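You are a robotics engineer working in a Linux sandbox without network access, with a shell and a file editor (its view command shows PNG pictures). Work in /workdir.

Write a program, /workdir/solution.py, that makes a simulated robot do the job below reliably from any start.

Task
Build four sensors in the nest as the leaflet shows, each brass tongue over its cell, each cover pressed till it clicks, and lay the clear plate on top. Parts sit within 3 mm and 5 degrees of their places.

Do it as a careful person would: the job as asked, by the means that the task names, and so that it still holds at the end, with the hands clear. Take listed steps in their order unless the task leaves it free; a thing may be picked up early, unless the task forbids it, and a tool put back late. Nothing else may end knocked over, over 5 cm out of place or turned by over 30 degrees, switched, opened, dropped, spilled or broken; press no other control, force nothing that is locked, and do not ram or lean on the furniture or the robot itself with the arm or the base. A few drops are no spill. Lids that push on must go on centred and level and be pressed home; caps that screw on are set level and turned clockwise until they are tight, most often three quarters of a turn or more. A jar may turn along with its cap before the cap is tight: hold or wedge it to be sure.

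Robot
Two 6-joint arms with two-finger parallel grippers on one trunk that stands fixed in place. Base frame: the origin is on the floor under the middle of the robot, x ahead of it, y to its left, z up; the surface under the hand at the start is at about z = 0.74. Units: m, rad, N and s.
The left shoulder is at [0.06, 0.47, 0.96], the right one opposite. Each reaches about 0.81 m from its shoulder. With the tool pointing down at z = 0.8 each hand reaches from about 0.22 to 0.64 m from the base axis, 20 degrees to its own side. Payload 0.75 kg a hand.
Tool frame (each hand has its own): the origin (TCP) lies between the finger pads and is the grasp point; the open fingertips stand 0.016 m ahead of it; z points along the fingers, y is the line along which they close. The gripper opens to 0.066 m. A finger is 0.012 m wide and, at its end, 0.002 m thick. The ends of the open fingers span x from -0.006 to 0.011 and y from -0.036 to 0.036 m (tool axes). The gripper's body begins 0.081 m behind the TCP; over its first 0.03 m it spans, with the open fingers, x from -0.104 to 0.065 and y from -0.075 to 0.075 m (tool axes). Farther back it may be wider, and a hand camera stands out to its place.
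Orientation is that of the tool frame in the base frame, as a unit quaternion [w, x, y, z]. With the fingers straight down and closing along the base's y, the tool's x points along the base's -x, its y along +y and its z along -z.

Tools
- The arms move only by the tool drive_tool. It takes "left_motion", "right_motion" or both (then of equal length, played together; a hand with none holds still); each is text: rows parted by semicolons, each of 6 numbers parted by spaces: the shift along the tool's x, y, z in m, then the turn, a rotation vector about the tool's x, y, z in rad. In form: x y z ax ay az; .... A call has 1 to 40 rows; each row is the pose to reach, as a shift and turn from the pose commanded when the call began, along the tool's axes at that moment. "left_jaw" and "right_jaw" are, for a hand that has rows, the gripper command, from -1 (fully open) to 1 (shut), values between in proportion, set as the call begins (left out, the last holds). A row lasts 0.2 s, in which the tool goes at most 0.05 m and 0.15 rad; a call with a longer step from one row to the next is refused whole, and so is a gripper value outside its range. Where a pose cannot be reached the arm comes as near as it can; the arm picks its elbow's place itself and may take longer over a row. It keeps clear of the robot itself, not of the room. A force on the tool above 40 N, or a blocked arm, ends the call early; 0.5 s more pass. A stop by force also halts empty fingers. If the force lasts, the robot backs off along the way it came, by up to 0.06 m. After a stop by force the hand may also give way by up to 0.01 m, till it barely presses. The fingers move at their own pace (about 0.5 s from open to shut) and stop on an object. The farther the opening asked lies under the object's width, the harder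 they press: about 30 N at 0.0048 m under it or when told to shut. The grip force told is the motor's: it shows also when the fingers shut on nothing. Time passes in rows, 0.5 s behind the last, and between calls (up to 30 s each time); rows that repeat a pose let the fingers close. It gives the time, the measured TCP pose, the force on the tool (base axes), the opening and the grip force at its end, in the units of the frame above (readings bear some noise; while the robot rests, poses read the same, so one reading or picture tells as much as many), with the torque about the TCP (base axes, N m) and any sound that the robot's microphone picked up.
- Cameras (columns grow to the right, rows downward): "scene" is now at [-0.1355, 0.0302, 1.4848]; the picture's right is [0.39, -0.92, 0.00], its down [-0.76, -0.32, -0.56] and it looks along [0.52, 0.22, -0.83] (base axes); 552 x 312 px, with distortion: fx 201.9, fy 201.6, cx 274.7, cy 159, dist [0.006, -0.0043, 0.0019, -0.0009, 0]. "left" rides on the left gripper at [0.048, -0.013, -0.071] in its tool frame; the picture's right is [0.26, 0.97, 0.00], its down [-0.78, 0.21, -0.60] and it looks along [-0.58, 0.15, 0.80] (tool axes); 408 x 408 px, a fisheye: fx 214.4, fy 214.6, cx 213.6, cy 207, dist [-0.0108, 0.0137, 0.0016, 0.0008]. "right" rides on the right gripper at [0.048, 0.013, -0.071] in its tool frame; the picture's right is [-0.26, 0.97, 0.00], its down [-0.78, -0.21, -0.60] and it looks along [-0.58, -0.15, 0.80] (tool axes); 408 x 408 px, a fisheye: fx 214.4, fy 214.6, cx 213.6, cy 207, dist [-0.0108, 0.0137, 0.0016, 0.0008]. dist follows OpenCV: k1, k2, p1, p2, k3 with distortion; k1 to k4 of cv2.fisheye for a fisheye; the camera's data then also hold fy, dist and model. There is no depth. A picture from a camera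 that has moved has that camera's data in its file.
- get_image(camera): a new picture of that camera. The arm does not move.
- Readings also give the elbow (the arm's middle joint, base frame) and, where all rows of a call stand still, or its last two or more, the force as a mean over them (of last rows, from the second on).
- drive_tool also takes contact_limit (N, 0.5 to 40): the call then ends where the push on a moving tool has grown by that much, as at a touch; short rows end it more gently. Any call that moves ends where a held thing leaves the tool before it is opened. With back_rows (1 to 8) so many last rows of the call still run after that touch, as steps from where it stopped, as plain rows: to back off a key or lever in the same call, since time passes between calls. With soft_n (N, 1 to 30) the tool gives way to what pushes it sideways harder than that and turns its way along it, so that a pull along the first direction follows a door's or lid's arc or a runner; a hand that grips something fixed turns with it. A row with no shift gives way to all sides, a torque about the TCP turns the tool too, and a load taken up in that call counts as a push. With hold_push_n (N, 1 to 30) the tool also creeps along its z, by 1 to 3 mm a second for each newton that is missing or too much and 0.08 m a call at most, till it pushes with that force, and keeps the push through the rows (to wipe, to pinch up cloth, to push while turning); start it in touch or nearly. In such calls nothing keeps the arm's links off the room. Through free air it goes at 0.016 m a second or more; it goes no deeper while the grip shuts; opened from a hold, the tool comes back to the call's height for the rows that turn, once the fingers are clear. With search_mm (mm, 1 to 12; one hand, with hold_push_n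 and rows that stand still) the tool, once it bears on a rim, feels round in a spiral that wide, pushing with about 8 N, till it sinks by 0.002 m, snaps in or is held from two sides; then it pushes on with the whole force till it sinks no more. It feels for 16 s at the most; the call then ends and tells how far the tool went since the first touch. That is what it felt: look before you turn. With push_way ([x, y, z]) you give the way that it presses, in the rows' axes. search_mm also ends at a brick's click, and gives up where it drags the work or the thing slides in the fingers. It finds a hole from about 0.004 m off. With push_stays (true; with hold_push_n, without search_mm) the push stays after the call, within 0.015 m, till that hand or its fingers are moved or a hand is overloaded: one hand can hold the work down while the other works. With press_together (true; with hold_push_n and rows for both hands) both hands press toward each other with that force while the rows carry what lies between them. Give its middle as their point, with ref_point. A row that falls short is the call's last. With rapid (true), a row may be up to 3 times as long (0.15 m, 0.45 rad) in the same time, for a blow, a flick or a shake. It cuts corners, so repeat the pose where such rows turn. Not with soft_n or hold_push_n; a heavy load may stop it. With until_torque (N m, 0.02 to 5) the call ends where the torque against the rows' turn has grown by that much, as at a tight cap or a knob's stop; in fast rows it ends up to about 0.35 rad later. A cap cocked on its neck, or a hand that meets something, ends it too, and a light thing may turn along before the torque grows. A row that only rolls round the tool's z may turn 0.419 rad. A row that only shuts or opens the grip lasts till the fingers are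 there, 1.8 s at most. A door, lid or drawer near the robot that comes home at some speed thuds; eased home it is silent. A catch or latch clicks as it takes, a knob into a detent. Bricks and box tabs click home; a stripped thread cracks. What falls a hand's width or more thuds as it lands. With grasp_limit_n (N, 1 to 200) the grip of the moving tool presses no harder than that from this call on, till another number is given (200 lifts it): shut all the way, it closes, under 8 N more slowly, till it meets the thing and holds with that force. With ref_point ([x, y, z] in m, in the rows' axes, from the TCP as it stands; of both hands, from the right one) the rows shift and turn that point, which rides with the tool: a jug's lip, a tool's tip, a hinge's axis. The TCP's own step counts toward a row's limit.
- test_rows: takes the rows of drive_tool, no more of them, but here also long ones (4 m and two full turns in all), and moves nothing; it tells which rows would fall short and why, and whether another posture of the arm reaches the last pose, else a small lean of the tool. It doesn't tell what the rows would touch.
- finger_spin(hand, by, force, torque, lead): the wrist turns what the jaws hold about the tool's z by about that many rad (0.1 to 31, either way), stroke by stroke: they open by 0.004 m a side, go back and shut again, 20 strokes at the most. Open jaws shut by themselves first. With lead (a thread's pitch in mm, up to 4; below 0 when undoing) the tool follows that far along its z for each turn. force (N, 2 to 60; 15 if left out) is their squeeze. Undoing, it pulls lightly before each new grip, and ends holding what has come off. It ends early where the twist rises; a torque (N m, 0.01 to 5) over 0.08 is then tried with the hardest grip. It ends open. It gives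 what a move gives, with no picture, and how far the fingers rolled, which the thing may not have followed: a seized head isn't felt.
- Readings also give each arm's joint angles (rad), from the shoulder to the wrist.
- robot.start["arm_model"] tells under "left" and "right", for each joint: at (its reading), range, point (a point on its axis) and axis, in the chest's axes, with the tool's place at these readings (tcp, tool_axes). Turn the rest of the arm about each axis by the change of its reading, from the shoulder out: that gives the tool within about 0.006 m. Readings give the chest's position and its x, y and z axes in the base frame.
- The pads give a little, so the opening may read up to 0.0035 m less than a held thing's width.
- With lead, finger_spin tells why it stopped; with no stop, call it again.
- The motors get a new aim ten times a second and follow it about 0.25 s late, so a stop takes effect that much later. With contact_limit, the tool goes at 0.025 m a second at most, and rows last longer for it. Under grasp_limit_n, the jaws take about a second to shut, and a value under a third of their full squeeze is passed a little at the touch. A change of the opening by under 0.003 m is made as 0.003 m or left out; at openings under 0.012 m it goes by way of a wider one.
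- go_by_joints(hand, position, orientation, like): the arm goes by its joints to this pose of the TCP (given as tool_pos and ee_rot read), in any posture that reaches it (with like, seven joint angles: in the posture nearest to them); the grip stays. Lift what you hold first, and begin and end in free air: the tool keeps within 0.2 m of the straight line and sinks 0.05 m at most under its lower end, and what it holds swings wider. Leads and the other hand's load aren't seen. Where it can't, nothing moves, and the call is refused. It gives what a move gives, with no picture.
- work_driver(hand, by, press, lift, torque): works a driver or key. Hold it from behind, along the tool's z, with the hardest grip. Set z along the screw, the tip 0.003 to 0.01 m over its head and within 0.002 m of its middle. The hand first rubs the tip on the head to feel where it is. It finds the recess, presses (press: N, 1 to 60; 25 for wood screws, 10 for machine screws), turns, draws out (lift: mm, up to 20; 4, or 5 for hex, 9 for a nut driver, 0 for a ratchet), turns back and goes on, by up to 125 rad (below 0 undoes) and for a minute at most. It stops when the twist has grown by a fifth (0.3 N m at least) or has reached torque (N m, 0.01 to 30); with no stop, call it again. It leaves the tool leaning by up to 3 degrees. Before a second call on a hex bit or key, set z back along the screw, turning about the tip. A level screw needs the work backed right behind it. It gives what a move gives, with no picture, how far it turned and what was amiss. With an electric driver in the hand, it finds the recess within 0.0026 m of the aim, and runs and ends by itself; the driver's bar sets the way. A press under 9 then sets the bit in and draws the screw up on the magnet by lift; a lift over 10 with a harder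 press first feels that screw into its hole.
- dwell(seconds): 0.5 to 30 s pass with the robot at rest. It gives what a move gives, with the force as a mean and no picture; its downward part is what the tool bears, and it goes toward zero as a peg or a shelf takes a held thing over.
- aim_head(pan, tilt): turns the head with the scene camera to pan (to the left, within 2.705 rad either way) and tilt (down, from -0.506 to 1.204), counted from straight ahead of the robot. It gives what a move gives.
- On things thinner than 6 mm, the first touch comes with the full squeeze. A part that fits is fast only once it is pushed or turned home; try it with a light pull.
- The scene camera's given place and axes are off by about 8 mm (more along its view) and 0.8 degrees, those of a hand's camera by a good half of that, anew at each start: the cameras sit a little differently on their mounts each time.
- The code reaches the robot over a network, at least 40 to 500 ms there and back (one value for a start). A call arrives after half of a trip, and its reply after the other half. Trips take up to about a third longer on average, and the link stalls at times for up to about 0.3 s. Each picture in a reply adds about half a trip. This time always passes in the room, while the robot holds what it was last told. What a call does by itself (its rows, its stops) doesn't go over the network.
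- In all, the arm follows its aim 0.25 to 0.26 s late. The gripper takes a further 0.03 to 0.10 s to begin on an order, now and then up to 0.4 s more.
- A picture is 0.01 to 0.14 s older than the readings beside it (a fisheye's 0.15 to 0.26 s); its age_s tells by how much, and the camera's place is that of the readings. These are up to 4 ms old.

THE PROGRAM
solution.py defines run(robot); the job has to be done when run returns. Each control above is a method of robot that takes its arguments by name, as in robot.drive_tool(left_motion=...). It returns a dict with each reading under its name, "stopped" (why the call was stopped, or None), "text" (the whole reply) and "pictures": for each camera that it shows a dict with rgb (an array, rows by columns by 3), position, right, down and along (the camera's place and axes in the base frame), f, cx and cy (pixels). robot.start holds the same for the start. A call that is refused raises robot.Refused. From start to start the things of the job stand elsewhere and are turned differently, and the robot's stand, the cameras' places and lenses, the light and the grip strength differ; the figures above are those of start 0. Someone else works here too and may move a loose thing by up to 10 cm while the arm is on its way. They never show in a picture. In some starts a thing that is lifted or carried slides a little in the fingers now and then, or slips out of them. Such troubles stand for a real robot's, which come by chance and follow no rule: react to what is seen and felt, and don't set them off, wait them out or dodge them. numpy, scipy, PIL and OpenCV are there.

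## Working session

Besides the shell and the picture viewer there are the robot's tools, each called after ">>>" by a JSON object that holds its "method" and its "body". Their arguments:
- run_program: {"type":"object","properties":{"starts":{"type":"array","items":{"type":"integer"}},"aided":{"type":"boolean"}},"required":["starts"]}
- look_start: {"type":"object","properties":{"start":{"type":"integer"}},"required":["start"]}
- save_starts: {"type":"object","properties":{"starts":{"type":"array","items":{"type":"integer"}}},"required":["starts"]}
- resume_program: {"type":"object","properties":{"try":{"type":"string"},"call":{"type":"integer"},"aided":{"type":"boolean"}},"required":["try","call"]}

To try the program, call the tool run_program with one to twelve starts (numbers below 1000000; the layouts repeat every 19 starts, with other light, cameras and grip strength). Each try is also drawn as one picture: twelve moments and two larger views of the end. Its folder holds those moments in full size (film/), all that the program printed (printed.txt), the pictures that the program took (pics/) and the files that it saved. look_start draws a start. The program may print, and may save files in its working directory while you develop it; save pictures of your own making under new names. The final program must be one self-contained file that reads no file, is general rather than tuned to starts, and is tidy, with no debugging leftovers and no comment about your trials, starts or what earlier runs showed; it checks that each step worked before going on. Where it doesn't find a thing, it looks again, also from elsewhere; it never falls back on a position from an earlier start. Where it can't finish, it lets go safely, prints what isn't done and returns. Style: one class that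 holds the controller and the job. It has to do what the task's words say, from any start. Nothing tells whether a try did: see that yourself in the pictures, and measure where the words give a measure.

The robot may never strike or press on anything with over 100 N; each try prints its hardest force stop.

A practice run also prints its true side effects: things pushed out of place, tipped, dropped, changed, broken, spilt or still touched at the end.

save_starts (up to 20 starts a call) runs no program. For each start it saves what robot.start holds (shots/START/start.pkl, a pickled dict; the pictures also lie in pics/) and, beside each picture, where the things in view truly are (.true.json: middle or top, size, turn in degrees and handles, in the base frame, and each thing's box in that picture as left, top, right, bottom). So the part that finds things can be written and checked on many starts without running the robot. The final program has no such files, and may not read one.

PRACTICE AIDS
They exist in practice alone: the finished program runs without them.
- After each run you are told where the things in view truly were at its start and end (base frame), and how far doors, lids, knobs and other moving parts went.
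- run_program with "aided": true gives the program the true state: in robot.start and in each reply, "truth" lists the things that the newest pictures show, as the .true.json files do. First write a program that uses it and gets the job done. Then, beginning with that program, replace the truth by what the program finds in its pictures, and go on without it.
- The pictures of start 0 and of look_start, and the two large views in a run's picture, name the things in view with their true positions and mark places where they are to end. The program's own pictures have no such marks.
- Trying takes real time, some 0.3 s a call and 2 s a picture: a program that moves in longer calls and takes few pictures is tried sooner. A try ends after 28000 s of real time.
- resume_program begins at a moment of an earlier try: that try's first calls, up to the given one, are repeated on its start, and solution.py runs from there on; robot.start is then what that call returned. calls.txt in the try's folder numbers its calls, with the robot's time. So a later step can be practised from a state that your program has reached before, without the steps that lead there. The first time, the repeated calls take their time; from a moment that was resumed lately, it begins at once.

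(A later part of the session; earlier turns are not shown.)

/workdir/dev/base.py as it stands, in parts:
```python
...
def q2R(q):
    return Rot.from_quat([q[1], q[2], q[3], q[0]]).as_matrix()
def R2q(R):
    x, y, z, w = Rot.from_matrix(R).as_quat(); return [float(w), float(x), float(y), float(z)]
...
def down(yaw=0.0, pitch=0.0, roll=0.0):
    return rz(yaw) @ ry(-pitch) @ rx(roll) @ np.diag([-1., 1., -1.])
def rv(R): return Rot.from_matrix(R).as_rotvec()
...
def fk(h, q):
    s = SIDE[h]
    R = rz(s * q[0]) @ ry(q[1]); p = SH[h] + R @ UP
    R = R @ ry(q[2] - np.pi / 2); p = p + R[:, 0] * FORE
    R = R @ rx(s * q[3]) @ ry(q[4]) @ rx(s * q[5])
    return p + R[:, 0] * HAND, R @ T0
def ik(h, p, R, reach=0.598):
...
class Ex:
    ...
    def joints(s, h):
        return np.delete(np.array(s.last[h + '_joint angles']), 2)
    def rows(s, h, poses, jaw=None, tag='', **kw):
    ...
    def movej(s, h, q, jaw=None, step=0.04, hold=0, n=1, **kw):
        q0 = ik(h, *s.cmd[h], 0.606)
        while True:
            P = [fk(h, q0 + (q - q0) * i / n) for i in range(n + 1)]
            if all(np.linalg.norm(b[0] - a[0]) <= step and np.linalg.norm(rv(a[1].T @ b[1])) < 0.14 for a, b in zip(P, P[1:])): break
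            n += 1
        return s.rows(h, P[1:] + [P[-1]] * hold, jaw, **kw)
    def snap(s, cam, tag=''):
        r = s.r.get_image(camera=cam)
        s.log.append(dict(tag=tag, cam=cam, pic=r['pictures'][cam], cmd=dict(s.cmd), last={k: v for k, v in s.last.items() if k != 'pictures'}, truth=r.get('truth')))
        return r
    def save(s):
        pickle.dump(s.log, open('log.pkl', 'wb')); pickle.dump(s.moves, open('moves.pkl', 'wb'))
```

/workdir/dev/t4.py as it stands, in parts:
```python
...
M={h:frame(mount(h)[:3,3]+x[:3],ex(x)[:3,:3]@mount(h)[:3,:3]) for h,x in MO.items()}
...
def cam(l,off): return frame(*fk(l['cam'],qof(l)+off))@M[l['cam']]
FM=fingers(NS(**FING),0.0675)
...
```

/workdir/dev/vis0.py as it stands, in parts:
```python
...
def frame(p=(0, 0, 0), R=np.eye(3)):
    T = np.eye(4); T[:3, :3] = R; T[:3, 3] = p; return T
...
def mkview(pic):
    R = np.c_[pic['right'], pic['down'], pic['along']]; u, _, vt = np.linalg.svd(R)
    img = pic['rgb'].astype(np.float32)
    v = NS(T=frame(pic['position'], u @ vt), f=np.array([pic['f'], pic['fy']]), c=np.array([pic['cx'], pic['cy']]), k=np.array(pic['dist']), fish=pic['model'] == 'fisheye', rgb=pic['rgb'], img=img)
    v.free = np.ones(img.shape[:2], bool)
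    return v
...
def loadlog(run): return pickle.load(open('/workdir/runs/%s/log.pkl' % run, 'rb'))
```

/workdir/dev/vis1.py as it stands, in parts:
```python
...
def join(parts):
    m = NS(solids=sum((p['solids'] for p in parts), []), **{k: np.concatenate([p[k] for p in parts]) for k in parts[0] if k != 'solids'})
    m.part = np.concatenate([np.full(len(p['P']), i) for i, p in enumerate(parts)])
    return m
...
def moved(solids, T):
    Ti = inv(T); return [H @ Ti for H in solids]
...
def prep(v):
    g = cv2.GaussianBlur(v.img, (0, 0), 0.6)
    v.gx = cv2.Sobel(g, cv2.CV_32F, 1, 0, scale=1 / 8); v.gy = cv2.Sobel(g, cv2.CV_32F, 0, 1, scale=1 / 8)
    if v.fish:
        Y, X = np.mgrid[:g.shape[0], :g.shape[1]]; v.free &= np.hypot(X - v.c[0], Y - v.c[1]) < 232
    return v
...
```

View /workdir/tmp/m.png

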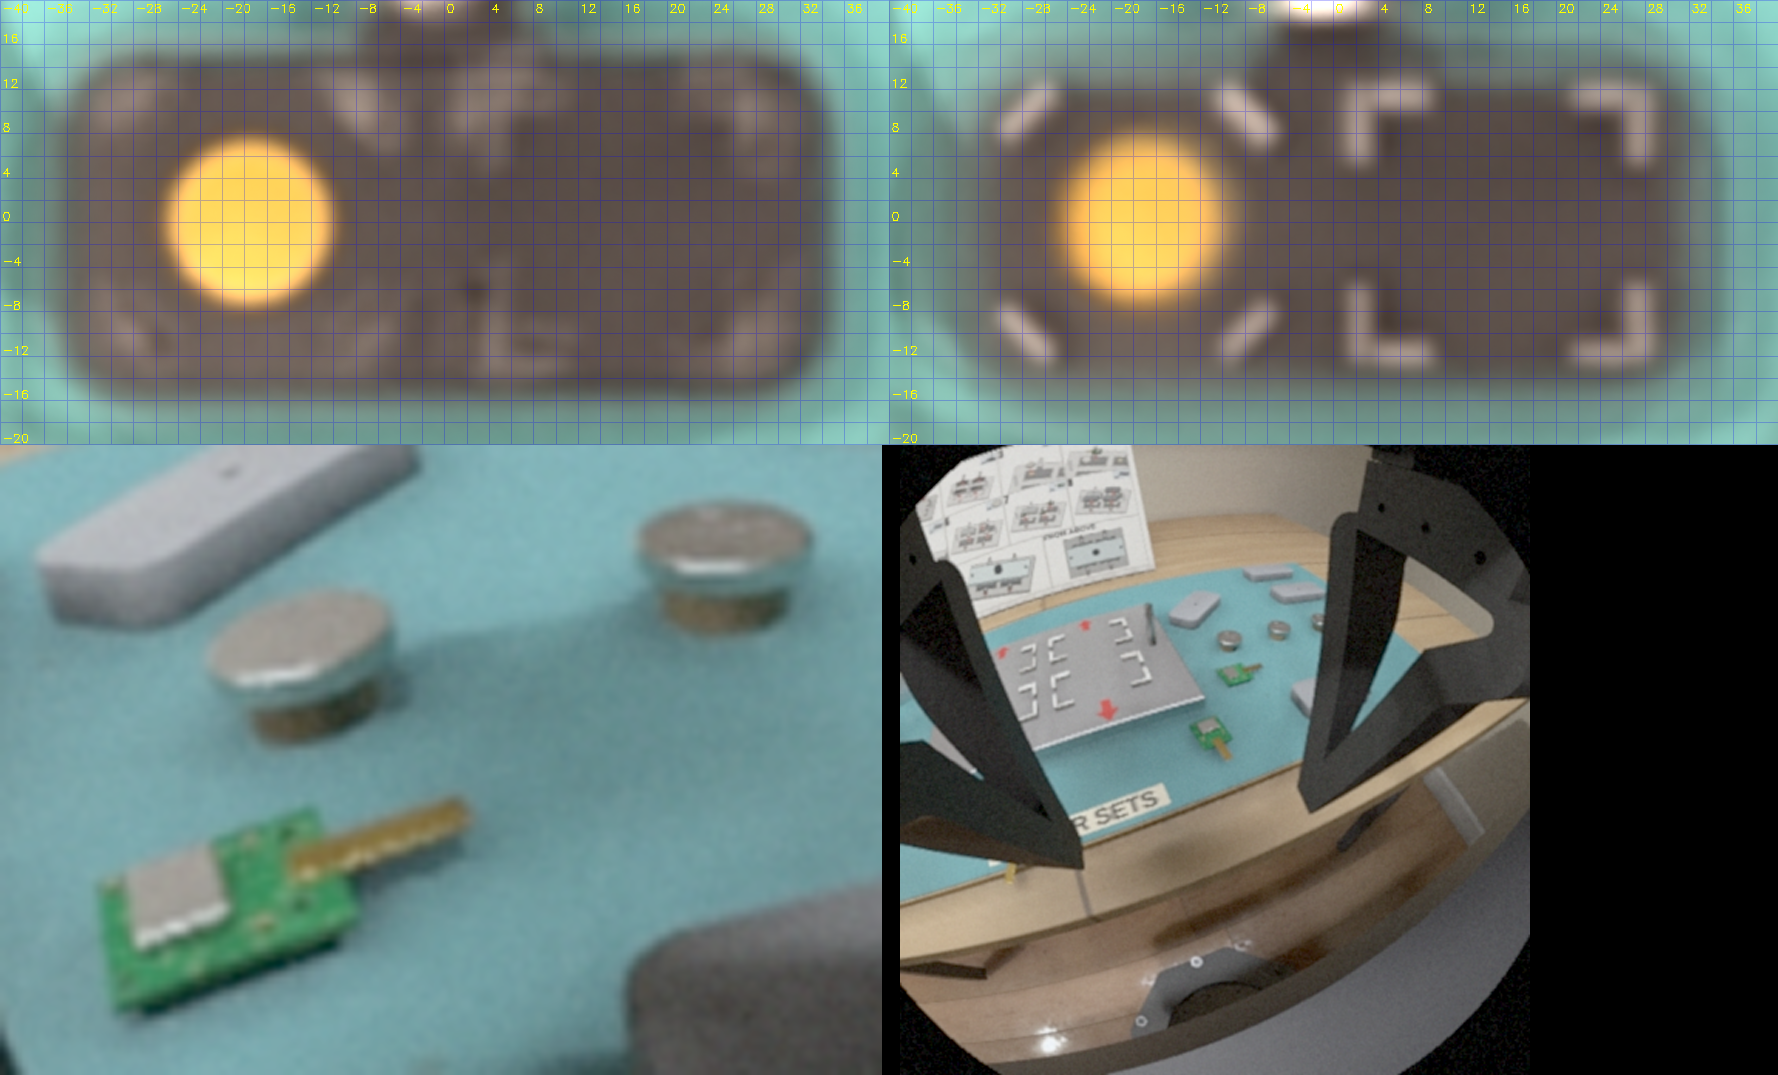

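View /workdir/tmp/m2.png

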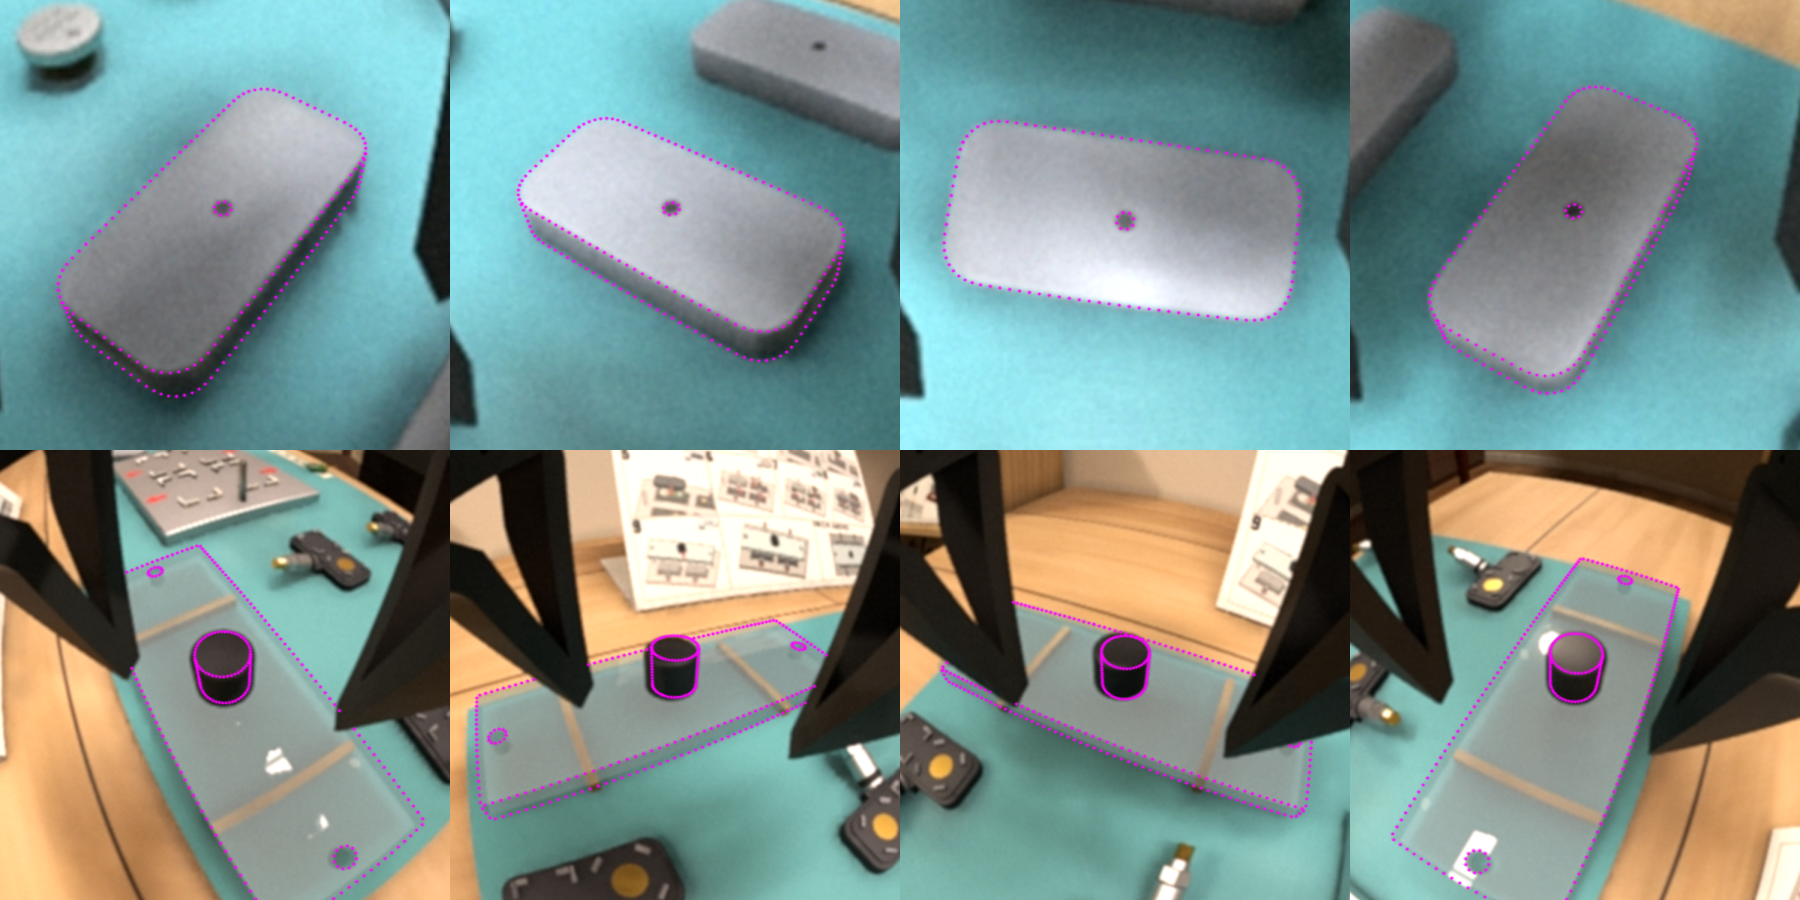

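```bash
cd /workdir
cat dev/base.py > solution.py; cat >> solution.py <<'EOF'

def run(robot):
    e = Ex(robot); e.verbose = False; h = 'left'; rng = np.random.default_rng(0)
    p, R = np.array([0.43, 0.08, 0.86]), down(-0.5)
    e.last = robot.go_by_joints(hand=h, position=list(p), orientation=R2q(R)); e.cmd[h] = (p, R)
    q0 = ik(h, p, R); qc = q0.copy()
    for i in range(12):
        e.movej(h, qc, tag='still')
    for i in range(60):
        qc = qc + 0.001; e.movej(h, qc, tag='ramp')
    for i in range(30):
        qc = qc - 0.002; e.movej(h, qc, tag='ramp2', hold=3)
    for i in range(15):
        qc = qc + 0.004; e.movej(h, qc, tag='ramp3', n=8)
    LO = np.array([-5.5, 10, 2, -3, -2, -5]) * 1e-3; HI = np.array([5.5, 35, 15, 3, 6, 5]) * 1e-3
    for i in range(60):
        q = e.joints(h); pm, Rm = fk(h, q)
        qt = ik(h, p + [0, 0, -0.015] + rng.normal(size=3) * 0.0012, R) if i % 3 == 0 else qt
        d = qt - q
        qc = np.where(d > 0.001, qt - LO, np.where(d < -0.001, qt - HI, qt - (LO + HI) / 2))
        e.movej(h, qc, tag='servo', n=3, hold=1); e.moves[-1]['qt'] = qt
        e.snap(h, 'servo')
    e.save()
EOF
```

```text
(no output)
```

>>> {"method": "run_program", "body": {"starts": [0], "aided": true}}

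```text
start 0: the program ran to its end; ended at 224 s after 238 calls; force stops 0; side effects: none; picture: runs/006_start0/film.png
truly, at the start (base frame, m): sensor nest middle [0.457, 0.038, 0.779], turned -88.0 degrees; sensor shell middle [0.347, 0.238, 0.763], turned -92.0 degrees; button cell middle [0.437, -0.138, 0.761], turned -88.0 degrees; radio module middle [0.394, -0.13, 0.755], turned 93.0 degrees; sensor shell middle [0.322, 0.389, 0.763], turned 139.0 degrees; button cell middle [0.439, -0.196, 0.761], turned -88.0 degrees; radio module middle [0.298, 0.075, 0.755], turned -21.0 degrees; sensor shell middle [0.452, 0.243, 0.763], turned -86.0 degrees; button cell middle [0.44, -0.254, 0.761], turned -88.0 degrees; radio module middle [0.334, -0.077, 0.755], turned 4.0 degrees; sensor shell middle [0.447, 0.388, 0.763], turned 90.0 degrees; button cell middle [0.442, -0.312, 0.761], turned -88.0 degrees; radio module middle [0.461, -0.352, 0.755], turned -172.0 degrees; weight plate middle [0.56, 0.31, 0.776], turned -88.0 degrees; snap cover middle [0.513, -0.134, 0.757], turned -48.0 degrees; snap cover middle [0.516, -0.276, 0.757], turned -88.0 degrees
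truly, at the end (base frame, m): sensor nest middle [0.457, 0.038, 0.779], turned -88.0 degrees; sensor shell middle [0.347, 0.238, 0.763], turned -92.0 degrees; button cell middle [0.437, -0.138, 0.761], turned -88.0 degrees; radio module middle [0.394, -0.13, 0.755], turned 93.0 degrees; sensor shell middle [0.322, 0.389, 0.763], turned 139.0 degrees; button cell middle [0.439, -0.196, 0.761], turned -88.0 degrees; radio module middle [0.298, 0.075, 0.755], turned -21.0 degrees; sensor shell middle [0.452, 0.243, 0.763], turned -86.0 degrees; button cell middle [0.44, -0.254, 0.761], turned -88.0 degrees; radio module middle [0.334, -0.077, 0.755], turned 4.0 degrees; sensor shell middle [0.447, 0.388, 0.763], turned 90.0 degrees; button cell middle [0.442, -0.312, 0.761], turned -88.0 degrees; radio module middle [0.461, -0.352, 0.755], turned -172.0 degrees; weight plate middle [0.56, 0.31, 0.776], turned -88.0 degrees; snap cover middle [0.513, -0.134, 0.757], turned -48.0 degrees; snap cover middle [0.516, -0.276, 0.757], turned -88.0 degrees
```

```bash
cd /workdir/dev; cat > t7.py <<'EOF'
from t4 import *
Mv=pickle.load(open('/workdir/runs/006_start0/moves.pkl','rb')); h='left'
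def qs(m):
    l=m['last']; return ik(h,*m['cmd'],.606),np.delete(np.array(l['left_joint angles']),2),ik(h,np.array(l['left_tool_pos']),q2R(l['left_ee_rot']),.606)
for tag in ('still','ramp','ramp2','ramp3'):
    A=np.array([qs(m) for m in Mv if m['tag']==tag]); z=qs(Mv[0])[0]
    print(tag,'cmd',((A[[0,-1],0,0]-z[0])*1e3).round())
    for j in range(6): print('  j%d'%(j+1),' '.join('%d'%round(x) for x in (A[:,1,j]-z[j])*1e3))
L6=loadlog('006_start0'); OFF=pickle.load(open('/workdir/tmp/off0.pkl','rb')); S=[m for m in Mv if m['tag']=='servo']; rows=[]
for l,m in zip(L6,S):
    v=prep(mkview(l['pic'])); T=inv(cam(l,OFF[h]))@Tn; o=moved(FM.solids,inv(M[h]))
    r=fit(v,mn,T,(8,6,4,3,2,2,1.5),others=o); tip=np.array([0,0,0.014])
    true=ap(Tn@inv(r.T)@inv(M[h]),tip); qc,q,q2=qs(m)
    a=ap(frame(*fk(h,q+OFF[h])),tip); b=ap(frame(*fk(h,q2+OFF[h])),tip)
    Tc=v.T@inv(ex(np.array([0.0481,-0.0128,-0.071,-0.545,-0.4184,1.2634]))); q3=ik(h,Tc[:3,3],Tc[:3,:3],.61); c=ap(frame(*fk(h,q3+OFF[h])),tip)
    rows.append([true,a,b,c,ap(frame(*fk(h,m['qt']+OFF[h])),tip)])
R=np.array(rows)*1e3
for k,n in enumerate(('joints','tcp','cam','target')): print(n,'sd vs true',(R[3:,k+1]-R[3:,0]).std(0).round(2))
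print('mean3',(R[3:,1:4].mean(1)-R[3:,0]).std(0).round(2))
E=R[:,0]-R[:,4]; E-=E[3:].mean(0)
for k in range(3): print('iter',k,E[3+k::3].std(0).round(2))
EOF
python3 t7.py
```

```text
still cmd [0. 0.]
  j1 -4 -4 -4 -4 -4 -4 -4 -4 -4 -4 -4 -4
  j2 12 12 12 12 12 13 13 13 13 13 13 13
  j3 11 11 11 9 9 9 9 9 7 7 7 7
  j4 -2 -2 -2 -2 -2 -2 -2 -2 -2 -2 -2 -2
  j5 8 8 8 8 8 8 8 8 7 7 7 7
  j6 6 6 6 6 6 6 6 6 6 6 6 6
ramp cmd [ 1. 60.]
  j1 -4 -2 -2 -2 -2 1 1 1 3 5 7 7 8 8 8 10 12 12 14 14 15 15 15 17 17 19 21 22 22 22 24 28 28 28 29 29 33 33 33 34 36 38 38 40 40 40 41 41 41 43 47 47 47 48 48 50 50 50 52 52
  j2 13 13 13 19 19 19 19 19 19 20 20 20 20 22 22 22 24 26 26 26 26 26 27 27 31 31 33 33 34 34 34 34 36 38 38 38 38 40 41 43 43 45 47 48 48 48 50 52 55 55 57 61 61 61 61 62 61 64 64 68
  j3 9 9 9 9 11 13 14 14 16 18 18 20 21 21 21 28 28 28 28 28 28 34 34 34 34 35 35 35 35 37 40 44 44 44 46 47 51 51 53 53 53 53 53 53 56 56 58 58 58 60 60 60 60 61 61 61 65 65 65 65
  j4 -2 3 3 3 3 3 5 5 5 7 7 7 9 9 14 14 17 17 17 19 19 19 23 23 24 24 26 26 30 30 31 31 33 35 35 37 37 38 40 40 42 42 44 45 47 47 49 49 52 52 49 51 52 52 54 54 54 58 58 59
  j5 0 0 0 12 5 2 14 14 7 14 15 14 19 19 17 12 19 19 17 24 24 19 22 22 26 24 29 28 29 29 28 26 29 31 31 35 29 35 38 38 42 42 38 43 45 45 43 45 50 49 54 57 59 54 59 59 56 61 59 64
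  j6 6 4 4 4 4 4 4 6 7 9 9 11 11 11 11 13 13 13 14 14 16 16 16 18 18 20 20 21 21 21 23 25 32 34 34 34 35 35 37 37 37 39 41 41 41 41 42 42 44 46 51 51 51 53 53 53 53 53 55 55
ramp2 cmd [58. -0.]
  j1 54 54 54 54 54 54 50 48 47 43 41 38 38 38 34 33 31 28 28 24 22 21 17 15 15 14 12 10 8 5
  j2 68 68 68 68 69 69 69 69 68 68 68 68 68 68 64 62 61 57 57 54 50 47 47 45 45 45 36 36 36 36
  j3 65 65 63 63 60 60 53 53 51 51 49 46 42 40 32 32 32 32 30 30 30 28 25 25 23 16 16 11 11 9
  j4 58 58 58 54 52 49 49 47 45 42 42 38 38 31 31 30 30 28 26 21 21 14 14 16 9 9 7 7 2 2
  j5 64 61 61 56 61 52 57 50 49 49 42 47 47 43 36 35 29 29 31 26 24 19 21 19 19 24 14 19 12 12
  j6 55 55 55 55 55 55 53 51 51 49 46 37 35 35 35 32 30 28 27 27 21 21 18 14 14 14 14 13 13 9
ramp3 cmd [ 4. 60.]
  j1 5 5 7 12 14 17 21 24 29 34 36 41 45 48 55
  j2 33 31 31 31 31 29 31 34 41 45 48 52 57 57 62
  j3 11 14 18 20 23 30 30 37 40 42 53 53 61 61 67
  j4 3 5 14 14 19 21 26 31 37 38 44 49 52 54 58
  j5 8 15 21 22 22 24 33 33 36 42 43 52 63 57 63
  j6 7 9 11 16 18 21 25 27 30 34 35 46 51 55 58
joints sd vs true [0.28 0.31 0.39]
tcp sd vs true [0.12 0.14 0.12]
cam sd vs true [0.15 0.15 0.13]
target sd vs true [0.83 0.79 0.86]
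mean3 [0.12 0.16 0.17]
iter 0 [0.94 0.94 0.8 ]
iter 1 [0.8  0.68 0.87]
iter 2 [0.73 0.7  0.82]
```

```bash
cd /workdir/dev; cat > t8.py <<'EOF'
from vis0 import *
Mv=pickle.load(open('/workdir/runs/006_start0/moves.pkl','rb')); h='left'
def J(q):
    p,R=fk(h,q); return np.array([np.r_[fk(h,q+d)[0]-p,rv(fk(h,q+d)[1]@R.T)]*1e6 for d in np.eye(6)*1e-6]).T
A=[]
for m in Mv:
    l=m['last']; qc=ik(h,*m['cmd'],.606); q1=np.delete(np.array(l['left_joint angles']),2); q2=ik(h,np.array(l['left_tool_pos']),q2R(l['left_ee_rot']),.606)
    A.append([qc,q1,q2,J(q1).T@np.r_[l['left_ft_force'],l['left_wrist_torque']]])
A=np.array(A); print('q1-q2 sd',(A[:,1]-A[:,2]).std(0)*1e3)
for j in range(6):
    e=A[:,2,j]-A[:,0,j]; t=A[:,3,j]; c=np.polyfit(e,t,1); print(j+1,'kp %.1f'%c[0],'zero %.1f'%(-c[1]/c[0]*1e3),'res Nm %.3f'%(t-np.polyval(c,e)).std(),'= mrad %.1f'%((t-np.polyval(c,e)).std()/c[0]*1e3),'still sd %.3f'%t[:12].std(), 'tau range',t.min().round(2),t.max().round(2))
for j in (0,2,4):
    print('j',j+1,'err',' '.join('%d'%round(x) for x in (A[12:52,2,j]-A[12:52,0,j])*1e3)); print('    tau',' '.join('%.2f'%x for x in A[12:52,3,j]))
print(np.round(np.array([(np.array(m['last']['left_tool_pos'])-m['cmd'][0])*1e3 for m in Mv[:40]]).T,1))
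EOF
python3 t8.py
```

```text
q1-q2 sd [0.6946 0.861  1.3673 0.8956 1.4564 1.1137]
1 kp 51.4 zero -0.4 res Nm 0.268 = mrad 5.2 still sd 0.196 tau range -0.82 0.86
2 kp 57.3 zero 14.2 res Nm 0.989 = mrad 17.3 still sd 0.561 tau range -2.04 2.76
3 kp 231.8 zero 8.0 res Nm 1.551 = mrad 6.7 still sd 1.073 tau range -4.55 4.45
4 kp 22.9 zero 1.3 res Nm 0.194 = mrad 8.5 still sd 0.092 tau range -0.44 0.43
5 kp -10.5 zero 22.3 res Nm 1.426 = mrad -136.0 still sd 0.676 tau range -3.46 3.09
6 kp 16.6 zero 2.6 res Nm 0.061 = mrad 3.7 still sd 0.028 tau range -0.16 0.15
j 1 err -4 -4 -6 -6 -6 -5 -5 -6 -5 -5 -4 -4 -5 -5 -6 -5 -6 -6 -6 -7 -6 -6 -7 -7 -7 -6 -7 -6 -7 -7 -7 -4 -5 -6 -5 -6 -4 -5 -5 -4
    tau -0.43 -0.26 -0.46 -0.26 -0.27 -0.42 -0.34 -0.49 -0.27 -0.30 0.02 -0.33 -0.46 -0.75 -0.29 -0.27 -0.12 -0.56 -0.37 -0.70 -0.57 -0.33 -0.22 -0.46 -0.16 0.01 -0.47 0.21 -0.46 0.12 -0.10 -0.04 -0.44 0.32 -0.61 0.09 -0.06 -0.42 0.35 -0.07
j 3 err 6 9 8 6 10 9 7 4 7 8 10 10 9 7 6 14 13 12 9 9 9 13 9 10 8 8 10 8 7 7 10 15 13 10 9 12 17 15 14 10
    tau -1.04 0.04 -1.59 2.93 0.11 -2.11 2.09 1.84 -1.86 1.75 0.35 -0.59 1.34 0.53 -1.74 -1.91 1.63 1.35 0.10 1.03 -0.86 -1.78 0.69 -0.31 0.96 -0.84 1.02 -0.29 0.61 -1.47 -1.17 -1.55 0.62 0.37 -1.57 0.18 -1.99 0.10 0.55 -0.55
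j 5 err 0 -5 -4 8 -4 -8 7 8 -3 2 1 -2 3 4 1 -6 1 -2 -1 3 1 -6 1 -2 1 -2 0 -1 1 -1 -4 -8 -5 -2 -2 -4 -10 -6 -2 -1
    tau -0.33 0.42 -0.90 2.00 0.37 -1.02 1.63 1.48 -0.84 1.39 0.58 -0.01 1.36 1.07 -0.47 -0.86 1.52 1.30 0.56 1.08 0.04 -0.63 0.74 0.44 0.92 0.10 1.04 0.43 0.71 -0.52 -0.27 -0.47 0.67 0.59 -0.58 0.57 -0.76 0.40 0.70 0.20
[[ -2.5  -2.3  -2.3  -2.2  -2.2  -2.2  -2.1  -2.   -1.8  -1.8  -1.8  -1.8  -0.3  -0.    0.7  -1.1   0.3   0.7  -0.7  -0.3   0.8  -0.2  -0.7   0.1  -0.2   0.3   0.7
    0.1  -0.7  -0.1   0.3  -0.2   0.2   0.6   0.4   0.9   0.7   0.7   0.4   0.7]
 [  6.2   6.1   6.    5.9   5.8   5.6   5.1   5.    4.7   4.6   4.8   4.8   4.1   3.7   3.8   5.8   4.8   3.8   5.7   5.4   4.3   5.2   4.8   4.5   5.5   5.4   4.6
    4.6   5.5   5.3   4.5   5.2   4.8   4.6   5.1   4.8   5.    4.4   4.9   4.4]
 [ -9.7  -9.6  -9.6  -9.6  -9.5  -9.5  -9.6  -9.6  -9.6  -9.6  -9.8  -9.8  -9.1  -8.2  -7.6 -10.2  -9.4  -9.3  -8.8  -8.1  -7.6  -7.8  -7.   -6.4  -6.1  -6.1  -6.1
   -6.6  -6.5  -7.2  -6.1  -5.6  -4.9  -5.2  -4.9  -4.9  -5.5  -5.   -5.   -4.7]]
```

```bash
cd /workdir; ls -la . dev runs; wc -l dev/*.py
```

```text
.:
total 44
drwxr-xr-x  8 agent agent 4096 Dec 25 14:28 .
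drwxr-xr-x 22 root  root  4096 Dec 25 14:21 ..
drwxr-xr-x  2 agent agent 4096 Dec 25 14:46 dev
drwxr-xr-x  2 agent agent 4096 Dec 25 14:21 pics
drwxr-xr-x  7 agent agent 4096 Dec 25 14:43 runs
drwxr-xr-x 21 agent agent 4096 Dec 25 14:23 shots
-rw-r--r--  1 agent agent 5317 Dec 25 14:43 solution.py
drwxr-xr-x  3 agent agent 4096 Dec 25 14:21 start0
drwxr-xr-x  2 agent agent 4096 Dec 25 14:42 tmp

dev:
total 80
drwxr-xr-x 2 agent agent  4096 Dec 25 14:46 .
drwxr-xr-x 8 agent agent  4096 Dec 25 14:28 ..
-rw-r--r-- 1 agent agent  4246 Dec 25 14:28 base.py
-rw-r--r-- 1 agent agent  4436 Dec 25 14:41 mdl.py
-rw-r--r-- 1 agent agent   972 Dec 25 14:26 mont.py
-rw-r--r-- 1 agent agent  1281 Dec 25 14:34 t1.py
-rw-r--r-- 1 agent agent  1783 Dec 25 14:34 t2.py
-rw-r--r-- 1 agent agent  1559 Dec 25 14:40 t3.py
-rw-r--r-- 1 agent agent  1378 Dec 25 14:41 t4.py
-rw-r--r-- 1 agent agent  1492 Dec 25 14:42 t5.py
-rw-r--r-- 1 agent agent   882 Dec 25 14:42 t6.py
-rw-r--r-- 1 agent agent  1452 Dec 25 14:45 t7.py
-rw-r--r-- 1 agent agent  1100 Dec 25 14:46 t8.py
-rw-r--r-- 1 agent agent  3626 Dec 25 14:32 vis0.py
-rw-r--r-- 1 agent agent 13314 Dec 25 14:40 vis1.py

runs:
total 28
drwxr-xr-x 7 agent agent 4096 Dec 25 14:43 .
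drwxr-xr-x 8 agent agent 4096 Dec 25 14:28 ..
drwxr-xr-x 3 agent agent 4096 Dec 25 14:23 002_start1
drwxr-xr-x 4 agent agent 4096 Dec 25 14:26 003_start0
drwxr-xr-x 4 agent agent 4096 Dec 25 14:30 004_start0
drwxr-xr-x 4 agent agent 4096 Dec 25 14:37 005_start0
drwxr-xr-x 4 agent agent 4096 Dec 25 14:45 006_start0
   76 dev/base.py
   56 dev/mdl.py
   19 dev/mont.py
   19 dev/t1.py
   27 dev/t2.py
   28 dev/t3.py
   20 dev/t4.py
   18 dev/t5.py
   14 dev/t6.py
   21 dev/t7.py
   14 dev/t8.py
   55 dev/vis0.py
  197 dev/vis1.py
  564 total
```

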